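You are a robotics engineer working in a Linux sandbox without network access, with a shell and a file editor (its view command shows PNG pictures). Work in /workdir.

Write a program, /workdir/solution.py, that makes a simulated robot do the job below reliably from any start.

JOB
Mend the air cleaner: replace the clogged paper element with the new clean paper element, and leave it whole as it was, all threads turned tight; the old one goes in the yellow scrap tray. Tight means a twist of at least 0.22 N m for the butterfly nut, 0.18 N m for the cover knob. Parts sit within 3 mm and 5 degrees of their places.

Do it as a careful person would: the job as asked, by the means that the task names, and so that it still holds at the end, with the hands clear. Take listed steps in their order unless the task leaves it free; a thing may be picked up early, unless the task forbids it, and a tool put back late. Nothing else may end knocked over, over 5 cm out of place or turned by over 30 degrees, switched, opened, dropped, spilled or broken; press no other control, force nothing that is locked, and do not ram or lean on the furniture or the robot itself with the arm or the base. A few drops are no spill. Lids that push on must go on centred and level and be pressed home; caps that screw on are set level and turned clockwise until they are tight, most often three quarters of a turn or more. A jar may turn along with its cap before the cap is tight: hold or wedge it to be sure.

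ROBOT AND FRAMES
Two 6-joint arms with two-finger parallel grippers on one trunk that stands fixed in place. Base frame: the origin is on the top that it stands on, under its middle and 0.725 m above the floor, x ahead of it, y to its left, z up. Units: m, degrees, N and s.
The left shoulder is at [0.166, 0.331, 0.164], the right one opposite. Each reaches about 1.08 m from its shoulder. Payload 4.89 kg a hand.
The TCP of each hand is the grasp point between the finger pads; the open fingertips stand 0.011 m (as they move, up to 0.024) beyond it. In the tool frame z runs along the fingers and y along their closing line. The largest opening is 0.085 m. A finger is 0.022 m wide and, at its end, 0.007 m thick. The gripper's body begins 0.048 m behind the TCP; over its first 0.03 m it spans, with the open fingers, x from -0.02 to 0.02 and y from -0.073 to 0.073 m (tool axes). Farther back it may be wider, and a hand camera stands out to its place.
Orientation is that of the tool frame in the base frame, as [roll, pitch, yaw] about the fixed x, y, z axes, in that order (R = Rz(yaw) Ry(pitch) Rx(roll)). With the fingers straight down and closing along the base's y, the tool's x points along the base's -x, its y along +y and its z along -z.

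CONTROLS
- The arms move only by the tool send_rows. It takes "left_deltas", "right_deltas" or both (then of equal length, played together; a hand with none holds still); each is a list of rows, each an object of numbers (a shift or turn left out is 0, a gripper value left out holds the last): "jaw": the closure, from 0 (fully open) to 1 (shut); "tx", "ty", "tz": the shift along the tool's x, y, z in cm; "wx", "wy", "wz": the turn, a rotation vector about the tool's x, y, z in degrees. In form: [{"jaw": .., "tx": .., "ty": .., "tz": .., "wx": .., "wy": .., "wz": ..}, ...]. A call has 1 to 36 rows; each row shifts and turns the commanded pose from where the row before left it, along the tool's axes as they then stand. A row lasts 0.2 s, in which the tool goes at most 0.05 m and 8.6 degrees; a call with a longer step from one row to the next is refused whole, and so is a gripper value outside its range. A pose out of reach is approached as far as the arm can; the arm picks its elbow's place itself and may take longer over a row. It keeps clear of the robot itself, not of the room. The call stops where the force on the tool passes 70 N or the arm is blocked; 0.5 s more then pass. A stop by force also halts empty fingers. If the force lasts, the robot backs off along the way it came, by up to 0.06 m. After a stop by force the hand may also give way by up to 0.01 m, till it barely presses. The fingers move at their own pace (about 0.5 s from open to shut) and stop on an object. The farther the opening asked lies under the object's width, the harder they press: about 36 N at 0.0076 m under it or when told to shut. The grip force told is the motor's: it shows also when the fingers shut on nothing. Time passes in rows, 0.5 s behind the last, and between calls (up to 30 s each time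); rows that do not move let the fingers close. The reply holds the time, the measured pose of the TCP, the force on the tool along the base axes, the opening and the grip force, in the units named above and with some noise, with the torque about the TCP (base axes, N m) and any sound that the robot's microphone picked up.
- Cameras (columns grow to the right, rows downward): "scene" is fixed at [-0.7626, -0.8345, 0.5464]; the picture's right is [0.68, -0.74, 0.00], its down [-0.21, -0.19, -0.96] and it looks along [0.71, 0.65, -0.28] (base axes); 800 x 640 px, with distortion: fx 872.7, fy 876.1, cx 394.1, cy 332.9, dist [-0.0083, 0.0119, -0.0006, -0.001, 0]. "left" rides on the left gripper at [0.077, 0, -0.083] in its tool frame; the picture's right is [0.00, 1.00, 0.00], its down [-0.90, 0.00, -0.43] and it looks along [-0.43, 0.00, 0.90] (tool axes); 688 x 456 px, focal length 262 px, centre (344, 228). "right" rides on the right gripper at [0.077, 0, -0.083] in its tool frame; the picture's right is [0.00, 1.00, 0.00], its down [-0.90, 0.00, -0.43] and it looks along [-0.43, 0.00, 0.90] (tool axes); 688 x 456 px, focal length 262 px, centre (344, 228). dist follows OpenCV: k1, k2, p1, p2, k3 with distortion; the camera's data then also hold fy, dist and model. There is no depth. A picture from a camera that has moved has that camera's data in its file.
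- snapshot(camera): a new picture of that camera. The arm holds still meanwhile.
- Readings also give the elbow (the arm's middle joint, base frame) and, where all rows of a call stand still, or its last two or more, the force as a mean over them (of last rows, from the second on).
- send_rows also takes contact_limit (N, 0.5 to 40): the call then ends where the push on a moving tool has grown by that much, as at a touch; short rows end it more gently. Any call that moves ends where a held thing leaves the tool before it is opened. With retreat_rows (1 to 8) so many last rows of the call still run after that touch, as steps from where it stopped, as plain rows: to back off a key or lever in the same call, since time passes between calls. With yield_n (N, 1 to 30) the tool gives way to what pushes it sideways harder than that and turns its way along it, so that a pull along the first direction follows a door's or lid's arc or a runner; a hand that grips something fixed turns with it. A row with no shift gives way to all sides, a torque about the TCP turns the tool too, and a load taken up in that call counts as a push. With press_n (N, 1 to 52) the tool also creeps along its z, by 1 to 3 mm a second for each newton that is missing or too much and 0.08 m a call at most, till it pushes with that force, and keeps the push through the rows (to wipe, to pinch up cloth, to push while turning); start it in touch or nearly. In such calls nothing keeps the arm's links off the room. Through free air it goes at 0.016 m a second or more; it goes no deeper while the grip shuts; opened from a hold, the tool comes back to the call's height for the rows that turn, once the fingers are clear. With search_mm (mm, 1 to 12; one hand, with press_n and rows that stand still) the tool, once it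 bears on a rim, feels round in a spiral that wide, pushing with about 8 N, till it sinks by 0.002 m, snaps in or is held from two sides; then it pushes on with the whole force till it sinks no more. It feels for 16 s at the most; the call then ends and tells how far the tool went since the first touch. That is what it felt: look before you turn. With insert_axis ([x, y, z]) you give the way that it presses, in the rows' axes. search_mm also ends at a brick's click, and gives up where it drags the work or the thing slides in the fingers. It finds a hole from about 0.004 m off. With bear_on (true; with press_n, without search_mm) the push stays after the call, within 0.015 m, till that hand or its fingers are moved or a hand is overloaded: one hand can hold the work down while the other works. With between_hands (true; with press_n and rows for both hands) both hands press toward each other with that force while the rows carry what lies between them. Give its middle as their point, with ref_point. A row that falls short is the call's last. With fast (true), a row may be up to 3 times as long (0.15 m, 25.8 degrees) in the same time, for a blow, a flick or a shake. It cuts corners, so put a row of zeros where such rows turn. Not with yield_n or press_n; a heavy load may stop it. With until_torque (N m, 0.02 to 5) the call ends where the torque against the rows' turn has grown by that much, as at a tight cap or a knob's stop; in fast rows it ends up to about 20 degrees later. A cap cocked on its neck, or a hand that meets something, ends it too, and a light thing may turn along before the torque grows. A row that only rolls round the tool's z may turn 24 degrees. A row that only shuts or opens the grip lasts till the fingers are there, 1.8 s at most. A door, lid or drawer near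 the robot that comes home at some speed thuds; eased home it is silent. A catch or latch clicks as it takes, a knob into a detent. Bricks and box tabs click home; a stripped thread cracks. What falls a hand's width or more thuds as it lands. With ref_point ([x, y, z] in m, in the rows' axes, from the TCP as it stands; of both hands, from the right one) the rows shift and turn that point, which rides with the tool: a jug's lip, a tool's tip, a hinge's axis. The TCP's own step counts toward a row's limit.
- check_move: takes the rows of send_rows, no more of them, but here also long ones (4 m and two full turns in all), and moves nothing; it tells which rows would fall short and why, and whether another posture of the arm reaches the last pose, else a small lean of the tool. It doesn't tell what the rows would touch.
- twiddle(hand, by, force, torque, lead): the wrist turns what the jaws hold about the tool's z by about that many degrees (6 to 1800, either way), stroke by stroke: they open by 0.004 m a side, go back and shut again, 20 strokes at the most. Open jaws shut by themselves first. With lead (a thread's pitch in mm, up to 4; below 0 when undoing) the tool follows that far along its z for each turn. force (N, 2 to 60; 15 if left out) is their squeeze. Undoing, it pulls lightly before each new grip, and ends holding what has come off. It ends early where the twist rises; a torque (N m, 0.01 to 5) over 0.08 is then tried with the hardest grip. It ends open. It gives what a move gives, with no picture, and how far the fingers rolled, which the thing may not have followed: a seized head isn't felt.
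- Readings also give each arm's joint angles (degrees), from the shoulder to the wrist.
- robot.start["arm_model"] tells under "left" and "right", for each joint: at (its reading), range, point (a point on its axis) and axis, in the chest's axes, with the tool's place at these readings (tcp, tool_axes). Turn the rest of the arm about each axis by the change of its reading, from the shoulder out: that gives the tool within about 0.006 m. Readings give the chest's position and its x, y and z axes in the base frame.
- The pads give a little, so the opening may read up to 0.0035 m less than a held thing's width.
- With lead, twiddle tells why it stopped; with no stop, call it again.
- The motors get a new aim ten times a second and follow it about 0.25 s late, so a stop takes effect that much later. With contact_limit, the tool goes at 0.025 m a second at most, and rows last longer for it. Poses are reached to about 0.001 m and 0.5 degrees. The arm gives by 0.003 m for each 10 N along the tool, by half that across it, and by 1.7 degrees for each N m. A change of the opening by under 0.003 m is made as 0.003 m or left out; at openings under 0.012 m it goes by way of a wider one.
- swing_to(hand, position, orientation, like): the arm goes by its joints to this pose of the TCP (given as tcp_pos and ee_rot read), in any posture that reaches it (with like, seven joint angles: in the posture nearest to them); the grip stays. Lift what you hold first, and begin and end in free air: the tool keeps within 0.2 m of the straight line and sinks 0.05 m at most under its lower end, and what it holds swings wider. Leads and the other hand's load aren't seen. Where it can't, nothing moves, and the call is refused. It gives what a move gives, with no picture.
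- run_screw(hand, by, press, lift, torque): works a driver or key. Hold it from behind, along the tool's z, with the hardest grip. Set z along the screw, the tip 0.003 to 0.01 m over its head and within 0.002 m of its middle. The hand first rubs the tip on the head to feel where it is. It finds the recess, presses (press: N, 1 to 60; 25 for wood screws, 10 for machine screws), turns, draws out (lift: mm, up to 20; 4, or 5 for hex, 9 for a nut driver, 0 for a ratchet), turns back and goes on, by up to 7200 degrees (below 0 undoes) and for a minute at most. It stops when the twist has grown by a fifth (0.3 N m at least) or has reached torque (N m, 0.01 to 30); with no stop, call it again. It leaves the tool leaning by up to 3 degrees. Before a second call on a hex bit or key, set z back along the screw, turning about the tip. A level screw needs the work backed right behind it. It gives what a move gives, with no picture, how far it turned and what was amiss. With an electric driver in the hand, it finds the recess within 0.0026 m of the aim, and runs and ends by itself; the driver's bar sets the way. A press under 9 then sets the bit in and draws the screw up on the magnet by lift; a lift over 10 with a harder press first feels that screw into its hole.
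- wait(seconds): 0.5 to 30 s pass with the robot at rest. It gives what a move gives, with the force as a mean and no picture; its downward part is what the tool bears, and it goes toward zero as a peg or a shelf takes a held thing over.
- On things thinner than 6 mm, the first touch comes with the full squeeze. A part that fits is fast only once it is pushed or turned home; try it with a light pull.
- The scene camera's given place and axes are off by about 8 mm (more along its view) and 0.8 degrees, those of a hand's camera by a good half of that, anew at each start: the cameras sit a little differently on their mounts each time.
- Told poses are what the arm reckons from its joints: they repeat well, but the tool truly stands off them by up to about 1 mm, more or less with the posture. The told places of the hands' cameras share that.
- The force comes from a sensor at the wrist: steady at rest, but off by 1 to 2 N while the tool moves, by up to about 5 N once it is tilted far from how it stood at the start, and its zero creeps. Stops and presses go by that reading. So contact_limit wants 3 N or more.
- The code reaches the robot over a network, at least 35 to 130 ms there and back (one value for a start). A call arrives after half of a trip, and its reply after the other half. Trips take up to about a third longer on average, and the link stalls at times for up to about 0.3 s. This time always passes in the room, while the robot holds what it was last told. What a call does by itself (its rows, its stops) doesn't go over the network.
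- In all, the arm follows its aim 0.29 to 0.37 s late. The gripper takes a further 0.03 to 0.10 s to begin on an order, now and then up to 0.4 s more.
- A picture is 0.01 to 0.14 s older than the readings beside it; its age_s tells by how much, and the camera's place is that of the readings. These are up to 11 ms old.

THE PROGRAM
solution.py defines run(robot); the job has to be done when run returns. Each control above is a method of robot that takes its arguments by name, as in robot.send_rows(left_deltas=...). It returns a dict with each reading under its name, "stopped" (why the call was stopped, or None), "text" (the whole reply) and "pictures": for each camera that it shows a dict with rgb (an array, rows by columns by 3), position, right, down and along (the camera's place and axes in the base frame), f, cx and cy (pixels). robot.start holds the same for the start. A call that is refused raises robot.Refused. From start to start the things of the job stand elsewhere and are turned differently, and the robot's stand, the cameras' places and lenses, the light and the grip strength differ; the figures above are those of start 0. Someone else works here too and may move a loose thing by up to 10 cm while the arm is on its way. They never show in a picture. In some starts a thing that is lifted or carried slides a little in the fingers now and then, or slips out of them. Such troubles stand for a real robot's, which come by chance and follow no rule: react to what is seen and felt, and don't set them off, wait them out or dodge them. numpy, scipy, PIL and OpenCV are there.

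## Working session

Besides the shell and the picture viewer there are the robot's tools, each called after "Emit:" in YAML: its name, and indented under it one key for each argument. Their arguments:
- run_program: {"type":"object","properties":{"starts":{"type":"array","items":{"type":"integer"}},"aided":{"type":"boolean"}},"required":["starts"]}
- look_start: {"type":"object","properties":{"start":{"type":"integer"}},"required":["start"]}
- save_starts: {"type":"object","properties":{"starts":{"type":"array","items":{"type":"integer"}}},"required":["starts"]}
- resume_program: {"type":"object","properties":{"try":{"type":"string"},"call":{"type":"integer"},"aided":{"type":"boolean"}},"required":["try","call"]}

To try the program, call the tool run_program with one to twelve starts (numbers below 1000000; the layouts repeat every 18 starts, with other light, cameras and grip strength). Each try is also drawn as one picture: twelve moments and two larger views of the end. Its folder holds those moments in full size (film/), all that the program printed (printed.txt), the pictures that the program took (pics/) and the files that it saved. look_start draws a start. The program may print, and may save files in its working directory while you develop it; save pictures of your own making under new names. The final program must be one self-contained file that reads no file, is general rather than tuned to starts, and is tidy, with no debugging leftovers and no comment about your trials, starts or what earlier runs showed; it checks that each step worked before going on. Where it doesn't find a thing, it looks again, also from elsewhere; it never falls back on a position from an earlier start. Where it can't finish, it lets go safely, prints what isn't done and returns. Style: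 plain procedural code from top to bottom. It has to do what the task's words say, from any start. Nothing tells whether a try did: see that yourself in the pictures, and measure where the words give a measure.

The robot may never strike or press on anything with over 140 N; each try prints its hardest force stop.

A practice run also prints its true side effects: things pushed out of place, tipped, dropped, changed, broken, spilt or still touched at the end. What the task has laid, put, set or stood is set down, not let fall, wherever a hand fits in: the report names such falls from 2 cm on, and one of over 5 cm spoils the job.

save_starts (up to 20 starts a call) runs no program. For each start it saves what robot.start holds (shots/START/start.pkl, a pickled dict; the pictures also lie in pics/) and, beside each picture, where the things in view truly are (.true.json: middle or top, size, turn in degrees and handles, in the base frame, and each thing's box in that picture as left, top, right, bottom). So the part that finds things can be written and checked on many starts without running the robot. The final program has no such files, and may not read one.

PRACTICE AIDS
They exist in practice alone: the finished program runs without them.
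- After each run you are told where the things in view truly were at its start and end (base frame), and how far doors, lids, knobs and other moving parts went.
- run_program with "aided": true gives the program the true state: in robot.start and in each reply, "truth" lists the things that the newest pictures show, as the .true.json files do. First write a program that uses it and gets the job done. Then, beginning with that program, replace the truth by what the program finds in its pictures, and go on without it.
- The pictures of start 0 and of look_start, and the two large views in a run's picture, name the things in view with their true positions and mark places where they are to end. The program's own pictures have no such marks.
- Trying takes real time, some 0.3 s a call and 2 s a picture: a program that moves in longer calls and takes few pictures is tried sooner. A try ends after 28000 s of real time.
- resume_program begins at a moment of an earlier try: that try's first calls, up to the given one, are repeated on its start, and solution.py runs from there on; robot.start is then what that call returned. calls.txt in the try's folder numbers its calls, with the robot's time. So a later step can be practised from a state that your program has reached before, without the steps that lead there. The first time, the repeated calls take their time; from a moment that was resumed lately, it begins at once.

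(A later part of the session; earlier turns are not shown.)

```bash
cd /workdir/dev; ls; wc -l [a-z]_*.py; cat build.sh; cat a_head.py b_motion.py
```

```text
a_head.py
b_motion.py
build.sh
c_vision.py
core.py
crops.py
d_survey.py
dims.py
e1.py
e2.py
e3.py
e4.py
e5.py
e6.py
e7.py
e8.py
e9.py
e_handling.py
ed.py
eps.py
ev.sh
ev2.sh
f_job.py
geo.py
harness.py
inj.py
lib0.py
m0.npy
mkstate.py
mont.py
off.py
ov.py
p.sh
rep.py
sealz.py
seg.sh
sh2.sh
short.sh
state.py
stats.py
t1.py
t10.py
t11.py
t12.py
t13.py
t2.py
t3.py
t4.py
t5.py
t6.py
t7.py
t8.py
t9.py
x1.py
x2.py
z_run.py
  170 a_head.py
  282 b_motion.py
  373 c_vision.py
  228 d_survey.py
  274 e_handling.py
  206 f_job.py
   56 z_run.py
 1589 total
#!/bin/bash
# build.sh [extra files...]: dev build with harness; build.sh final: the plain program
cd /workdir/dev
cat [a-z]_*.py > core.py
if [ "$1" = final ]; then cp core.py ../solution.py; else cat core.py harness.py "$@" > ../solution.py; fi
python3 -c "import ast;ast.parse(open('/workdir/solution.py').read())"
"""Replace the paper element of the air cleaner.

The left arm does the work and the right one is turned out of its way. The left hand's camera
is first calibrated on the cover; each part is then found by fitting its edges to a picture.

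A hand pose is [x, y, z, heading, lean]: heading is the direction of the camera's side of the
hand, lean tips the fingers toward that side. Parts are placed by 4 x 4 frames that have their
origin in the middle of the foot and z along the bore. Units: m, degrees, N.
"""
from contextlib import suppress
from functools import cache
from itertools import product
from types import SimpleNamespace

import cv2
import numpy as np
from scipy.spatial.transform import Rotation

MM = 0.001
UP = np.array([0.0, 0.0, 1.0])
WIDE_OPEN = 0.085
STUD_TOP = 0.145
STUD_STEP = 0.11  # below this the stud is thicker
HOVER = 0.06  # from this far above its grip the hand looks at a part
LIFT = 0.028  # a load is carried this far above the bench or the stud
PLAY = 0.014  # in a tight place the fingers open this much wider than a part
SHOVE = 0.06  # a part that can't be gripped is pushed this far
SQUEEZE = -0.009  # the least clearance that is worth a gentle try, as the hand's shape is drawn too large
LEANS = (-35, 65)  # the hand can lean this far with its fingertips on the bench
ASKEW = 12  # from this tilt on, a part no longer counts as standing
TRIES = 12
BENCH = np.array([[-0.12, -0.5], [0.58, 0.4]])  # the corners of the top between and before the arms

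# In mm: tubes (outer radius, inner radius, from z, to z) and rims (radius, z).
# seat: height of the foot when fitted; width: what the jaws read on it; bite: how far under that
# they are asked to close; grip: height of the TCP over the foot. The two lowest parts are taken with a leaning
# hand, as the stud would meet the palm of an upright one. tilts: how it can lie after a fall;
# pinch: where along its bore it is taken then.
ELEMENT = SimpleNamespace(
    colour="orange", tubes=[(35, 18, 0, 4), (28, 18, 4, 48), (29, 18, 48, 52)], rims=[(29, 52), (18.1, 52), (35, 2), (18.1, 0)],
    seat=0.026, width=0.057, bite=0.005, grip=0.047, lean=35, tilts=(97, 180), pinch=0.045)
PARTS = {
    "knob": SimpleNamespace(
        colour="black", tubes=[(9, 0, 0, 6), (15.5, 0, 6, 17), (13, 0, 17, 19)], rims=[(15.5, 16.5), (15.5, 6), (8.5, 0), (3, 0)],
        seat=0.136, width=0.032, bite=WIDE_OPEN, grip=0.0275, lean=0, tilts=(43, 90, 180), pinch=0.0115),
    "cover": SimpleNamespace(
        colour="red", tubes=[(45, 0, 0, 95), (20, 0, 95, 110)], rims=[(45, 0), (45, 95), (20, 110)],
        seat=0.026, width=0.0395, bite=WIDE_OPEN, grip=0.1195, lean=0, tilts=(90, 149, 180), pinch=0.11),
    "nut": SimpleNamespace(
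        colour="steel", tubes=[(8.3, 4.2, 0, 9.5)], rims=[(8.3, 9.5), (4.2, 9.5), (8.3, 0), (4.2, 0)],
        seat=0.100, width=0.016, bite=WIDE_OPEN, grip=0.026, lean=0, tilts=(90, 132), pinch=0.012),
    "seal": SimpleNamespace(
        colour="blue", tubes=[(10.9, 4.3, 0, 9)], rims=[(10.9, 0), (10.9, 9), (4.3, 9), (4.3, 0)],
        seat=0.091, width=0.021, bite=0.004, grip=0.0255, lean=0, tilts=(90,), pinch=0.0045),
    "lid": SimpleNamespace(
        colour="brass", tubes=[(33, 4.5, 0, 3), (14, 4.5, 3, 13)], rims=[(33, 3), (14, 13), (4.5, 13), (4.5, 0)],
        seat=0.078, width=0.028, bite=WIDE_OPEN, grip=0.0285, lean=0, tilts=(180,), pinch=0.0015),
    "foam": SimpleNamespace(
        colour="green", tubes=[(35.5, 29.7, 0, 46)], rims=[(35.5, 46), (29.7, 45), (35.5, 0), (29.7, 0)],
        seat=0.030, width=0.07, bite=0.005, grip=0.039, lean=35, tilts=(90,), pinch=0.023),
    "old element": ELEMENT,
    "new element": ELEMENT,
}
WING = np.array([(8.3, 9.5), (13, 17), (18, 17), (19, 9.8), (14.5, 3.6), (8.3, 1.6)])  # outline of a wing in mm: (radius, z)
WING_HALF = 1.75
WING_LAG = 24  # with the jaws on the hub, the wings bear on the fingers at this angle
PITCH = 0.0008
TIGHT = {"nut": 0.22, "knob": 0.18}

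# Hue (middle and half width, degrees) and least saturation.
COLOURS = {"red": (357, 14, 0.5), "orange": (14, 13, 0.5), "brass": (44, 14, 0.35), "yellow": (45, 13, 0.6),
           "green": (108, 35, 0.35), "blue": (221, 14, 0.58), "slate": (218, 22, 0.35)}
TRAY = np.array([0.15, 0.12, 0.03])
LEAFLET = SimpleNamespace(width=0.42, depth=0.193, height=0.265, slope=np.tan(np.radians(29.5)))


class Trouble(Exception):
    """A step did not work."""


class Lost(Trouble):
    """A part was not found anywhere."""


# ---------------------------------------------------------------- geometry

def frame(point, axes=np.eye(3)):
    result = np.eye(4)
    result[:3, :3], result[:3, 3] = axes, point
    return result


def turned(order, *angles):
    return Rotation.from_euler(order, [angles], degrees=True).as_matrix()[0]


def hand_frame(pose):
    return frame(pose[:3], turned("ZXY", pose[3], 180, pose[4]))


def carried(place, points):
    return np.asarray(points) @ place[:3, :3].T + place[:3, 3]


def bearing(vector):
    return np.degrees(np.arctan2(vector[1], vector[0]))


def nearest(angle, to, period=360):
    """The angle's equivalent that lies closest to another."""
    return to + (angle - to + period / 2) % period - period / 2


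def raised(pose, by):
    return np.asarray(pose) + [0, 0, by, 0, 0]


def height_of(name):
    return PARTS[name].tubes[-1][3] * MM


def radius_of(name):
    return (WING[:, 0].max() if name == "nut" else max(tube[0] for tube in PARTS[name].tubes)) * MM


def is_small(name):
    return radius_of(name) < 0.02


def is_tall(name):
    return height_of(name) > 0.04


def middle_of(name, place):
    return carried(place, [0, 0, height_of(name) / 2])


def tilt_of(place):
    return np.degrees(np.arccos(np.clip(place[2, 2], -1, 1)))


def resting(name, axes, point):
    """The place of a part with these axes that rests on a level top, with its middle over a point of it."""
    cosine, sine = axes[2, 2], np.hypot(*axes[:2, 2])
    lowest = min(z * cosine - outer * sine for outer, _, *ends in PARTS[name].tubes for z in ends) * MM
    return frame(point - axes[:, 2] * [1, 1, 0] * height_of(name) / 2 - lowest * UP, axes)


def best_of(options):
    """Of pairs (merit, thing), the one with the highest merit."""
    return max(options, key=lambda option: option[0], default=(0.0, None))


def ranked(options):
    """Of pairs (merit, thing), the things in the order of their merit."""
    return [thing for _, thing in sorted(options, key=lambda option: -option[0])]


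def fingertip(opening):
    """How far the fingertips stand beyond the TCP."""
    return np.sqrt(0.058 ** 2 - (opening / 2 - 0.006) ** 2) - 0.034


def between(start, end, step, turn):
    """Poses from just after start to end, at most a step and a turn apart."""
    change = np.asarray(end) - start
    count = int(np.ceil(max(np.linalg.norm(change[:3]) / step, np.linalg.norm(change[3:]) / turn, 1)))
    return [start + change * (i + 1) / count for i in range(count)]


# ---------------------------------------------------------------- moving

def tool(s, hand="left"):
    return frame(s.reply[hand + "_tcp_pos"], turned("xyz", *s.reply[hand + "_ee_rot"]))


def opening(s):
    return s.reply["left_opening"]


def stopped_by(s, words):
    return words in (s.reply["stopped"] or "")


def rows_through(start, poses):
    rows = []
    for pose in poses:
        end = hand_frame(pose)
        change = np.linalg.inv(start) @ end
        values = np.r_[change[:3, 3] * 100, Rotation.from_matrix(change[:3, :3]).as_rotvec(degrees=True)]
        rows.append(dict(zip(("tx", "ty", "tz", "wx", "wy", "wz"), values.tolist())))
        start = end
    return rows


def adopt_measured_pose(s):
    """Start anew from the readings, after a call that left the commanded pose unknown."""
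    s.aim = tool(s)
    s.doubt = np.diag([1.5 * MM] * 3 + [np.radians(0.5)] * 3) ** 2
    heading = nearest(bearing(s.aim[:3, 1]) + 90, 180 - s.reply["left_joint angles"][0] + s.reply["left_joint angles"][6])
    s.pose = np.r_[s.aim[:3, 3], heading, bearing([-s.aim[2, 2], s.aim[2, 0]])]


def send(s, rows, end, **options):
    """Play rows that lead to the pose end; True if they ran out.

    Rows count from the commanded pose, which is not told, so a Kalman filter follows it.
    """
    s.reply = s.robot.send_rows(left_deltas=rows, **options)
    if s.reply["stopped"] or "press_n" in options or "out of reach" in s.reply["text"]:
        adopt_measured_pose(s)
        return False
    spread = np.eye(6)
    spread[:3, 3:] = np.cross(end[:3] - s.aim[:3, 3], np.eye(3))
    s.doubt = spread @ s.doubt @ spread.T + np.diag([0.03 * MM] * 3 + [np.radians(0.005)] * 3) ** 2
    s.pose = np.array(end, float)
    for row in rows:
        shift = [row.get(key, 0) / 100 for key in ("tx", "ty", "tz")]
        twist = Rotation.from_rotvec([row.get(key, 0) for key in ("wx", "wy", "wz")], degrees=True)
        s.aim = s.aim @ frame(shift, twist.as_matrix())
    if not s.touching:
        seen = tool(s)
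        miss = np.r_[seen[:3, 3] - s.aim[:3, 3], Rotation.from_matrix(seen[:3, :3] @ s.aim[:3, :3].T).as_rotvec()]
        gain = s.doubt @ np.linalg.inv(s.doubt + np.diag([0.6 * MM] * 3 + [np.radians(0.2)] * 3) ** 2)
        s.aim, s.doubt = nudged(s.aim, gain @ miss, s.aim[:3, 3]), s.doubt - gain @ s.doubt
    return True


def nudged(place, change, pivot):
    """A frame shifted by change[:3] and turned about the pivot by the rotation vector change[3:]."""
    axes = Rotation.from_rotvec(change[3:]).as_matrix()
    return frame(pivot + change[:3] - axes @ pivot, axes) @ place


def poses_along(s, waypoints, step, turn):
    poses = [s.pose]
    for waypoint in waypoints:
        if not np.allclose(waypoint, poses[-1]):
            poses += between(poses[-1], waypoint, step, turn)
    return poses[1:] or poses


def move(s, *waypoints, step=0.03, **options):
    """Go through the waypoints in straight lines; True if nothing stopped the hand."""
    poses = poses_along(s, waypoints, step, 7)
    for first in range(0, len(poses), 35):
        batch = poses[first:first + 35]
        if not send(s, rows_through(s.aim, batch) + [{}], batch[-1], **options):
            if s.holding and stopped_by(s, "left the tool"):
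                check_hold(s)
            return False
    return True


def spin(s, by, pace=22.5, **options):
    """Turn the upright hand about its own axis, anticlockwise as seen from above, by at most 36 paces."""
    by = np.clip(by, -36 * pace, 36 * pace)
    count = max(1, int(np.ceil(abs(by) / pace)))
    return send(s, [{"wz": float(-by / count)}] * count, s.pose + [0, 0, 0, by, 0], **options)


def jaws(s, width):
    s.reply = s.robot.send_rows(left_deltas=[{"jaw": float(np.clip(1 - width / WIDE_OPEN, 0, 1))}, {}])
    if s.reply["stopped"]:
        upward_force(s)
        adopt_measured_pose(s)


def upward_force(s):
    s.reply = s.robot.wait(seconds=0.5)
    return s.reply["left_ft_force"][2]


# ---------------------------------------------------------------- keeping clear

def box(middle, half, axes=np.eye(3), rounding=0.0):
    return np.r_[middle, half, rounding, axes.ravel()]


def rod(start, end, radius):
    along = np.subtract(end, start)
    axes = turned("ZY", bearing(along), bearing([along[2], np.hypot(*along[:2])]))
    return box(np.add(start, end) / 2, [0, 0, np.linalg.norm(along) / 2], axes, radius)


def gaps(points, boxes):
    """Distance of each point from each box."""
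    boxes = np.asarray(boxes)
    local = ((points - boxes[:, None, :3]) @ boxes[:, 7:].reshape(-1, 3, 3)).transpose(1, 0, 2)
    beyond = np.abs(local) - boxes[:, 3:6]
    return np.linalg.norm(np.maximum(beyond, 0), axis=2) + np.minimum(beyond.max(axis=2), 0) - boxes[:, 6]


def drum(place, radius, height):
    """Boxes that together fill a cylinder."""
    middle = carried(place, [0, 0, height / 2])
    return [box(middle, [0.95 * radius, 0.5 * radius, height / 2], place[:3, :3] @ turned("Z", angle))
            for angle in (0, 60, 120)]


def obstacles(s, *but):
    boxes = [one for name, group in s.fixtures.items() if name not in but for one in group]
    for name, place in s.places.items():
        if name not in but and name != s.holding:
            for outer, _, low, high in PARTS[name].tubes:
                boxes += drum(place @ frame(low * MM * UP), outer * MM, (high - low) * MM)
            if name == "nut":
                boxes.append(box(carried(place, [0, 0, 10 * MM]), [radius_of(name), WING_HALF * MM, 7 * MM], place[:3, :3]))
    return np.array(boxes)


def arm_direction(s, wrist):
    """The bearing of the plane in which the left arm bends."""
    offset = wrist[:2] - s.shoulder[:2]
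    return bearing(offset) + bearing([np.sqrt(max(offset @ offset - 0.134 ** 2, 0)), 0.134])


def easy_heading(s, point):
    """The heading at which the last joint is in the middle of its range."""
    return 180 + arm_direction(s, point)


def hand_balls(s, width):
    """Balls (x, y, z, radius) in the tool's frame that cover the hand with its camera and its load."""
    tip = fingertip(width)
    balls = [(0, 0, -0.075, 0.026), (0, 0, -0.11, 0.042), (0, 0, -0.17, 0.045), (0, 0, -0.245, 0.06),
             (0.085, 0, -0.1, 0.03), (-0.042, 0, -0.104, 0.028)]
    for side in (-1, 1):
        balls += [(0, side * (width / 2 + 0.003), tip - 0.008, 0.012), (0, side * (width / 2 + 0.008), tip - 0.035, 0.017),
                  (0, side * 0.052, -0.055, 0.024), (0, side * 0.045, -0.085, 0.026)]
    if s.holding:
        balls += [(*point, 0) for point in carried(s.held, outline(s.holding)[0][::7])]
    return np.array(balls)


def arm_balls(s, pose):
    """Balls that cover the arm at a pose, from the wrist to the middle of the upper arm; None if it is out of reach."""
    hand = hand_frame(pose)
    wrist = carried(hand, [0, 0, -0.242])
    direction = arm_direction(s, wrist)
    ahead, inward = turned("Z", direction)[:, :2].T
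    link = np.cross(inward, hand[:3, 2])
    joint = wrist + 0.1 * link / np.linalg.norm(link) + 0.134 * inward
    span = np.linalg.norm(joint - s.shoulder)
    if (wrist - s.shoulder) @ ahead < 0.18 or not 0.16 < span < 0.805 or abs(pose[3] - 180 - direction) > 150 or joint[2] < 0.08:
        return None
    rise = np.arctan2(joint[2] - s.shoulder[2], (joint - s.shoulder) @ ahead)
    rise += np.arccos((0.425 ** 2 + span ** 2 - 0.392 ** 2) / (2 * 0.425 * span))
    elbow = s.shoulder + 0.425 * (np.cos(rise) * ahead + np.sin(rise) * UP)
    links = [(joint - 0.144 * inward, joint + 0.005 * inward, 4, 0.06), (joint, elbow, 10, 0.054),
             (elbow - 0.145 * inward, elbow, 3, 0.068),
             ((s.shoulder + elbow) / 2 - 0.138 * inward, elbow - 0.138 * inward, 5, 0.055)]
    return np.vstack([np.c_[np.linspace(start, end, count), np.full(count, radius)] for start, end, count, radius in links])


def clearance(s, poses, width, boxes):
    """The least gap that the hand and arm keep at these poses; negative if one is out of reach or in the bench."""
    hand, balls = hand_balls(s, width), []
    for pose in poses:
        balls += [np.c_[carried(hand_frame(pose), hand[:, :3]), hand[:, 3]], arm_balls(s, pose)]
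        if balls[-1] is None:
            return -1.0
    balls = np.vstack(balls)
    return (gaps(balls[:, :3], boxes).min(axis=1) - balls[:, 3]).min() if balls[:, 2].min() > -0.006 else -1.0


def in_reach(s, way):
    rows = rows_through(s.aim, poses_along(s, way, 0.12, 25)[:36])
    return "every row is in reach" in s.robot.check_move(left_deltas=rows)["text"]


def ways_to(s, goal):
    """Many ways to a pose, of level and plumb legs. Short ones come first, and those that keep a load low and off other parts."""
    chance, ends, ways = np.random.default_rng(0), np.array([s.pose[2], goal[2]]), []
    for wildness in np.linspace(0, 1, 500):
        heights = ends + chance.exponential(0.06, 2) * (chance.random(2) < wildness)
        if chance.random() < (0.2 if s.holding else 1 - wildness / 2):
            heights[:] = heights.max()
        shares = np.clip(chance.uniform(-0.2, 1.2, 3), 0, 1)[[0, 0, 0, 1, 2]] if wildness else 0.5
        middle = s.pose + shares * (goal - s.pose) + np.r_[chance.normal(0, 0.08, 2) * (chance.random() < wildness), 0, 0, 0]
        way = np.array([s.pose, s.pose, middle, middle, goal, goal])
        way[1:5, 2] = np.repeat(heights, 2)
        ways.append(way)
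    corners = np.array(ways)[..., :3]
    points = np.linspace(corners[:, :-1], corners[:, 1:], 8)
    drop = (points[..., 2] - ends.min()) * bool(s.holding)
    for name, place in s.places.items():
        if name != s.holding and not on_stud(s, place):
            drop[np.linalg.norm(points[..., :2] - place[:2, 3], axis=-1) < radius_of(name) + 0.03] *= 2
    costs = (np.linalg.norm(np.diff(corners, axis=1), axis=2) * (0.04 + drop.mean(axis=0))).sum(axis=1)
    return [ways[i] for i in np.argsort(costs.round(4), kind="stable")]


def way_to(s, goal, above=0.0):
    """The first way to above a pose that keeps clear of everything known, or else a narrow one; it and the pose must be in reach."""
    boxes, end, narrow, refusals = obstacles(s), raised(goal, above), [], 0
    enough = min(0.02, clearance(s, [s.pose, end], opening(s), boxes) - 2 * MM)
    ways = ways_to(s, end) if clearance(s, [end], opening(s), boxes) > SQUEEZE else []
    while ways:
        way, lack = list(ways.pop(0)), 0
        for leg in (2, 1, 3, 0, 4):
            if lack < 0.012:
                room = clearance(s, between(way[leg], way[leg + 1], 0.012, 8), opening(s), boxes)
                lack = max(lack, (min(enough, 0.005) if leg in (0, 4) else max(enough, 0.012)) - room)
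        if lack == 0:
            if in_reach(s, way + [goal]):
                return way
            refusals += 1
            del ways[:3 ** refusals - 3]  # the next ones are much like it
        elif lack < 0.012:
            narrow.append((-lack, way))
    way = best_of(narrow)[1]
    return way if way and in_reach(s, way + [goal]) else None


def go_if_possible(s, goals, above):
    """Go above the first of these poses that there is a way to; False if there is none."""
    way = next(filter(None, (way_to(s, goal, above) for goal in goals)), None)
    if way and not move(s, *way):
        raise Trouble(f"the hand was stopped on its way: {s.reply['stopped']}")
    return way is not None


def travel(s, *goals, above=0.0):
    if not go_if_possible(s, goals[:10], above):
        raise Trouble("there is no clear way for the hand")


def move_right_hand(s, poses):
    rows = rows_through(tool(s, "right"), poses) + [{}] * 2
    for first in range(0, len(rows), 36):
        s.reply = s.robot.send_rows(right_deltas=rows[first:first + 36])
        if s.reply["stopped"]:
            raise Trouble("the right arm could not be turned out of the way")


def stow_right_arm(s):
    """Fold the right arm up over its base, turn it away from the work and note the room it takes."""
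    base = np.add(s.robot.start["arm_model"]["right"]["point"][0], s.reply["chest position"])
    hand = tool(s, "right")
    heading = bearing(hand[:3, 0])
    drawn_in = turned("Z", bearing(hand[:3, 3] - base)) @ [0.2, 0, 0.7 - base[2]]
    move_right_hand(s, between(np.r_[hand[:3, 3], heading, 0], np.r_[base + drawn_in, heading, 0], 0.03, 7))
    swings = np.linspace(0, -165 - s.reply["right_joint angles"][0], 34)
    move_right_hand(s, [np.r_[base + turned("Z", swing) @ drawn_in, heading + swing, 0] for swing in swings])
    side = turned("Z", s.reply["right_joint angles"][0])[:, 1]
    elbow = np.array(s.reply["right_elbow"])
    s.fixtures["right arm"] = [rod(*ends, 0.095) for ends in (
        (base * [1, 1, 0], base), (base, base + 0.14 * side), (base + 0.14 * side, elbow + 0.13 * side),
        (elbow + 0.13 * side, elbow), (elbow, base + 0.8 * UP))]
```

```bash
cd /workdir/dev; cat e_handling.py
```

```text
# ---------------------------------------------------------------- parts on the bench

def wide_for(s, name):
    """The opening that passes a part."""
    return float(np.clip((opening(s) if s.holding else PARTS[name].width) + 0.025, 0.052, WIDE_OPEN))


def on_stud(s, place, within=0.004):
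    return np.linalg.norm(place[:2, 3] - s.stud[:2]) < within if s.stud is not None else False


def load(s):
    """The place of the held part."""
    return tool(s) @ s.held


def grip_pose(name, foot, heading):
    return np.r_[foot + PARTS[name].grip * UP, heading, PARTS[name].lean]


def upright_lean(held):
    """The hand's lean at which a part that is held like this stands upright; 0 if no lean can right it."""
    return nearest(bearing([-held[2, 2], held[0, 2]]), np.mean(LEANS)) if abs(held[1, 2]) < 0.5 else 0


def needs_other_grip(s):
    """Whether the load is best put down as it lies, to be taken anew by a hand that can then lean farther."""
    lean = np.clip(upright_lean(s.held), *LEANS)
    return abs(upright_lean(s.held) - lean) > 45 and abs(lean - s.pose[4]) < 85


def standing_pose(s, foot, heading):
    """The hand's pose that holds its load on a point, as upright as it can."""
    pose = np.r_[0, 0, 0, heading, s.pose[4] if needs_other_grip(s) else np.clip(upright_lean(s.held), *LEANS)]
    place = hand_frame(pose) @ s.held
    pose[:3] = (foot if tilt_of(place) < 3 else resting(s.holding, place[:3, :3], foot)[:3, 3]) - place[:3, 3]
    return pose


def by_room(s, name, poses, least=-0.005):
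    """Those poses that leave room to come down to them and open the fingers, the roomiest first."""
    boxes = obstacles(s, name)
    rooms = [clearance(s, [raised(pose, by) for by in (0, 0.04, 0.12)], wide_for(s, name), boxes) for pose in poses]
    merits = [min(room, 0.025) - 7e-5 * abs(pose[3] - easy_heading(s, pose[:3])) for room, pose in zip(rooms, poses)]
    return [poses[i] for i in np.argsort(merits)[::-1] if rooms[i] > least]


def free_spots(s, name):
    """Points of the bench that have room for a part, the best first: clear of other things, near, and easy to reach."""
    spots = np.mgrid[0.02:BENCH[1, 0] - 0.11:0.02, BENCH[0, 1] + 0.1:0.19:0.02, 0:1].reshape(3, -1).T
    boxes = obstacles(s, name)
    space = np.minimum(gaps(spots, boxes).min(axis=1), gaps(spots + 0.1 * UP, boxes).min(axis=1) - 0.02) - radius_of(name)
    stretch = np.maximum(np.linalg.norm(spots - s.shoulder, axis=1) - 0.72, 0)
    merit = (np.minimum(space, 0.022 + 0.4 * height_of(name)) - 0.03 * np.linalg.norm(spots - s.stud, axis=1)
             - 0.02 * (spots[:, 0] < 0.09) - 0.3 * stretch)
    return [spots[i] for i in np.argsort(-merit) if space[i] > 0.01 and not in_tray(s, spots[i])]


def check_hold(s):
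    """Make sure that the load is still in the fingers, and note it if it has slid; gives the picture."""
    name, view, grip = s.holding, look(s), s.reply["left_finger_force"]
    squashing = view.hand @ np.diag([1, np.clip(opening(s) / PARTS[name].width, 0.7, 1), 1, 1])
    before, axes = squashing @ s.held, turned("Z", s.pose[3])
    score = match([view], name, fit([view], name, before, (0.5 * MM,) * 3, (0, 1, 3), axes, (3, 2, 1.5)))
    slid = [fit([view], name, frame(-by * MM * UP) @ before, (0.3 * MM, 0.3 * MM, 3 * MM), (0, 3, 3), axes) for by in range(-3, 19, 3)]
    better, place = best_of((match([view], name, place), place) for place in slid)
    view.score = max(score, better)
    if opening(s) < 0.0095 or (grip < 3 and max(score, better) < (0.55 if grip < 0.3 else 0.35)):
        s.places[name], s.holding = load(s), None
        raise Trouble(f"the {name} is no longer in the fingers")
    if better > score + 0.08 and np.linalg.norm(place[:3, 3] - before[:3, 3]) > 4 * MM:
        s.held = np.linalg.inv(squashing) @ place
    return view


def close_on(s, name, bite=WIDE_OPEN):
    s.touching = True
    jaws(s, PARTS[name].width - bite)
    if not np.isclose(opening(s), PARTS[name].width, rtol=0.05, atol=0.005):
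        raise Trouble(f"the fingers did not close on the {name}")
    s.holding, s.held = name, np.linalg.inv(tool(s)) @ s.places[name]


def release(s):
    s.places[s.holding] = load(s)
    jaws(s, wide_for(s, s.holding))
    s.holding, s.touching = None, False


def approach(s, poses):
    """Go above the first of these poses that there is a way to; those like one that has failed come last."""
    poses = sorted(poses, key=lambda pose: sum((np.abs(pose - other) < [0.02, 0.02, 0.02, 25, 15]).all() for other in s.tried))
    s.tried += poses[:1]
    travel(s, *poses, above=HOVER)
    s.tried[-1] = raised(s.pose, -HOVER)


def reach_for(s, name):
    """After a last look, bring the open fingers down round a part. A small one that doesn't show is felt for."""
    noted = s.places[name]
    with suppress(Trouble if is_small(name) else ()):
        find(s, look(s), name)
    change = s.places[name] @ np.linalg.inv(noted)
    pose = np.r_[carried(change, s.pose[:3] - HOVER * UP), s.pose[3] + bearing(change[:3, 0]), s.pose[4]]
    arrived = move(s, raised(pose, HOVER)) and move(s, pose, contact_limit=6)
    if not arrived and s.pose[2] > pose[2] + (4 if len(s.tried) < 3 else 9) * MM:
        raise Trouble(f"the fingers met something on their way to the {name}")


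def all_headings(s, point):
    return easy_heading(s, point) + np.arange(-135, 136, 15)


def grip_headings(s, name):
    """The headings at which the fingers close squarely on a part as it lies."""
    place = s.places[name]
    easy = easy_heading(s, place[:3, 3])
    if ASKEW < tilt_of(place) < 180 - ASKEW:
        return nearest(bearing(place[:3, 2]) + np.arange(0, 360, 90), easy)
    if name == "nut":
        return nearest(bearing(place[:3, 0]) + np.add.outer([0, 180], [-WING_LAG, WING_LAG]).ravel(), easy)
    return all_headings(s, place[:3, 3])


def plain_grips(s, name):
    """The poses for the grip in which a part is fitted; none if it has fallen over or stands in a tight place."""
    place = s.places[name]
    return by_room(s, name, [grip_pose(name, place[:3, 3], heading) for heading in grip_headings(s, name) if tilt_of(place) < ASKEW])


def pick_up(s, name):
    s.places[name][:3, :3] = turned("Z", bearing(s.places[name][:3, 0]))
    jaws(s, wide_for(s, name))
    approach(s, plain_grips(s, name))
    reach_for(s, name)
    close_on(s, name, PARTS[name].bite)


def lift(s):
    """Lift the load clear of the bench or of the stud."""
    name = s.holding
    height = LIFT + (STUD_TOP if on_stud(s, load(s), radius_of(name)) else 0)
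    for _ in range(4):
        missing = resting(name, load(s)[:3, :3], height * UP)[2, 3] - load(s)[2, 3]
        if missing < 0.005:
            s.touching, s.tried = False, []
            return
        move(s, raised(s.pose, missing), contact_limit=40 if name == "seal" else 20)
        if stopped_by(s, "force"):
            break
        check_hold(s)
    raise Trouble(f"the {name} could not be lifted")


def hover(s, spots):
    """Bring the load over the first of these points where the hand has ample room, or else just enough; gives that point."""
    emptied, next_lean = SimpleNamespace(**{**vars(s), "holding": None}), LEANS[int(upright_lean(s.held) < 0)]
    for least, foot in product((0.012, -0.005), spots):
        poses = [standing_pose(s, foot, easy_heading(s, foot) + angle) for angle in range(-120, 121, 40)]
        if needs_other_grip(s):
            poses = [pose for pose in poses if by_room(emptied, s.holding, [np.r_[pose[:4], next_lean]], least)]
        if go_if_possible(s, by_room(s, s.holding, poses, least)[:4], LIFT):
            if moved := note_moves(s, check_hold(s), s.holding):
                raise Trouble(f"the {moved[0]} has been moved")
            return foot
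    raise Trouble(f"there is no room to put the {s.holding} down")


def set_down(s, foot):
    """Lower the load until it stands at a point, and let go; gives a picture of it there."""
    name, pose = s.holding, standing_pose(s, foot, s.pose[3])
    move(s, raised(pose, LIFT))
    s.touching = True
    move(s, raised(pose, -MM), contact_limit=5)
    if load(s)[2, 3] > resting(name, load(s)[:3, :3], foot)[2, 3] + 0.016:
        if stopped_by(s, "force") and name != "old element":
            s.fixtures.setdefault("unknown", []).extend(drum(frame(foot), 0.03, load(s)[2, 3]))
        move(s, raised(pose, HOVER), step=0.015)
        raise Trouble(f"the {name} did not get down to the bench")
    release(s)
    s.places[name] = frame(foot, turned("Z", bearing(s.places[name][:3, 0])))
    move(s, raised(s.pose, HOVER), step=0.015)
    view = look(s)
    find(s, view, name)
    return view


def park(s):
    set_down(s, hover(s, free_spots(s, s.holding)))


def pinch(name, place, heading, lean):
    """The pose that has a part between the pads, with the fingertips no lower than they may be, and the opening for it."""
    part, across, head_up = PARTS[name], turned("Z", heading)[:, 1], tilt_of(place) < 30
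    sides = carried(place, outline(name)[0]) @ across
    if name != "nut" and (head_up or is_tall(name) and abs(across @ place[:3, 2]) < 0.1):
        sides = middle_of(name, place) @ across + np.array([-0.5, 0.5]) * part.width
    tip = fingertip(min(np.ptp(sides), WIDE_OPEN))
    if head_up:
        point = carried(place, [0, 0, part.grip - tip + 0.006])
        floor = point[2] - 0.006
    else:
        floor = place[2, 3] - resting(name, place[:3, :3], np.zeros(3))[2, 3] + 1.5 * MM
        point = carried(place, [0, 0, part.pinch if tilt_of(place) < 150 else min(part.pinch, 0.012)])
    point += across * ((sides.min() + sides.max()) / 2 - point @ across)
    pose = np.r_[0, 0, 0, heading, lean]
    pose[:3] = point - carried(hand_frame(pose), [0, 0, tip - 0.012])
    corners = carried(hand_frame(pose), [[-0.011, 0, tip], [0.011, 0, tip]])
    return raised(pose, max(floor - corners[:, 2].min(), 0)), np.ptp(sides)


def pinches(s, name):
    """The poses in which a part may be pinched as it lies; those with room, from which it can be stood up, come first."""
    place, boxes, options = s.places[name], obstacles(s, name), []
    for heading in {*grip_headings(s, name), *all_headings(s, place[:3, 3])}:
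        for lean in range(LEANS[0], LEANS[1] + 1, 10):
            pose, width = pinch(name, place, heading, lean)
            held = np.linalg.inv(hand_frame(pose)) @ place
            slantwise = is_tall(name) and 0.1 < abs(held[1, 2]) < 0.99 * np.hypot(*place[:2, 2]) + 0.009
            if slantwise or width + PLAY > WIDE_OPEN or (name == "cover" and held[2, 2] > 0.1):
                continue
            tilt_left = tilt_of(hand_frame([0, 0, 0, 0, np.clip(upright_lean(held), LEANS[0] + 10, LEANS[1] - 10)]) @ held)
            room = clearance(s, [pose, raised(pose, HOVER / 2), raised(pose, HOVER)], width + PLAY, boxes)
            if room > SQUEEZE:
                options.append((min(30 * room, room, 0.015) / MM - max(tilt_left, 10) - 100 * abs(held[1, 2]) - 0.1 * abs(lean), pose))
    return ranked(options)


def rescue(s, name):
    """Pinch a part however there is room, and put it on a free spot, as upright as the hand can lean it."""
    jaws(s, PARTS[name].width)
    approach(s, pinches(s, name))
    width = pinch(name, s.places[name], *s.pose[3:])[1]
    jaws(s, width + PLAY)
    reach_for(s, name)
    s.touching = True
    jaws(s, width - PARTS[name].bite)
    s.holding, s.held = name, np.linalg.inv(tool(s)) @ s.places[name]
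    lift(s)
    park(s)
    search(s, name)


def tall_neighbours(s, name):
    """The tall parts that stand loose beside a part and can be taken away, the nearest first."""
    loose = [other for other, place in s.places.items() if other != name and is_tall(other) and not on_stud(s, place)]
    spaces = [np.linalg.norm(s.places[other][:2, 3] - s.places[name][:2, 3]) - radius_of(other) - radius_of(name) for other in loose]
    return ranked((-space, other) for space, other in zip(spaces, loose) if space < 0.035 and plain_grips(s, other))


def shove(s, name):
    """With shut fingers, push a part that can't be gripped toward more room; a tall one that stands on its head falls over."""
    boxes, options = obstacles(s, name), []
    middle, edges = middle_of(name, s.places[name]), carried(s.places[name], outline(name)[0])
    z = max(edges[:, 2].max() - 0.035, edges[:, 2].min() + 0.003) + fingertip(0)
    for angle in range(0, 360, 15):
        way = turned("Z", angle)[:, 0]
        start = middle + way * (((edges - middle) @ way).min() - 0.014)
        space = gaps(middle + np.outer([0.015, 0.03, 0.05], way), boxes).min(axis=1).mean()
        for heading in all_headings(s, middle):
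            pose = np.r_[start[:2], z, heading, 0]
            room = clearance(s, [raised(pose, HOVER), pose, pose + np.r_[SHOVE * way, 0, 0]], 0, boxes)
            if room > SQUEEZE:
                options.append((space + 10 * min(room, 0.003), pose))
    jaws(s, 0)
    approach(s, ranked(options))
    way = turned("Z", bearing(middle - s.pose[:3]))[:, 0]
    if move(s, raised(s.pose, -HOVER), contact_limit=6):
        move(s, s.pose + np.r_[SHOVE * way, 0, 0], contact_limit=8)
    search(s, name)
    if np.linalg.norm(middle_of(name, s.places[name]) - middle) > 0.01:
        s.tried = []
```

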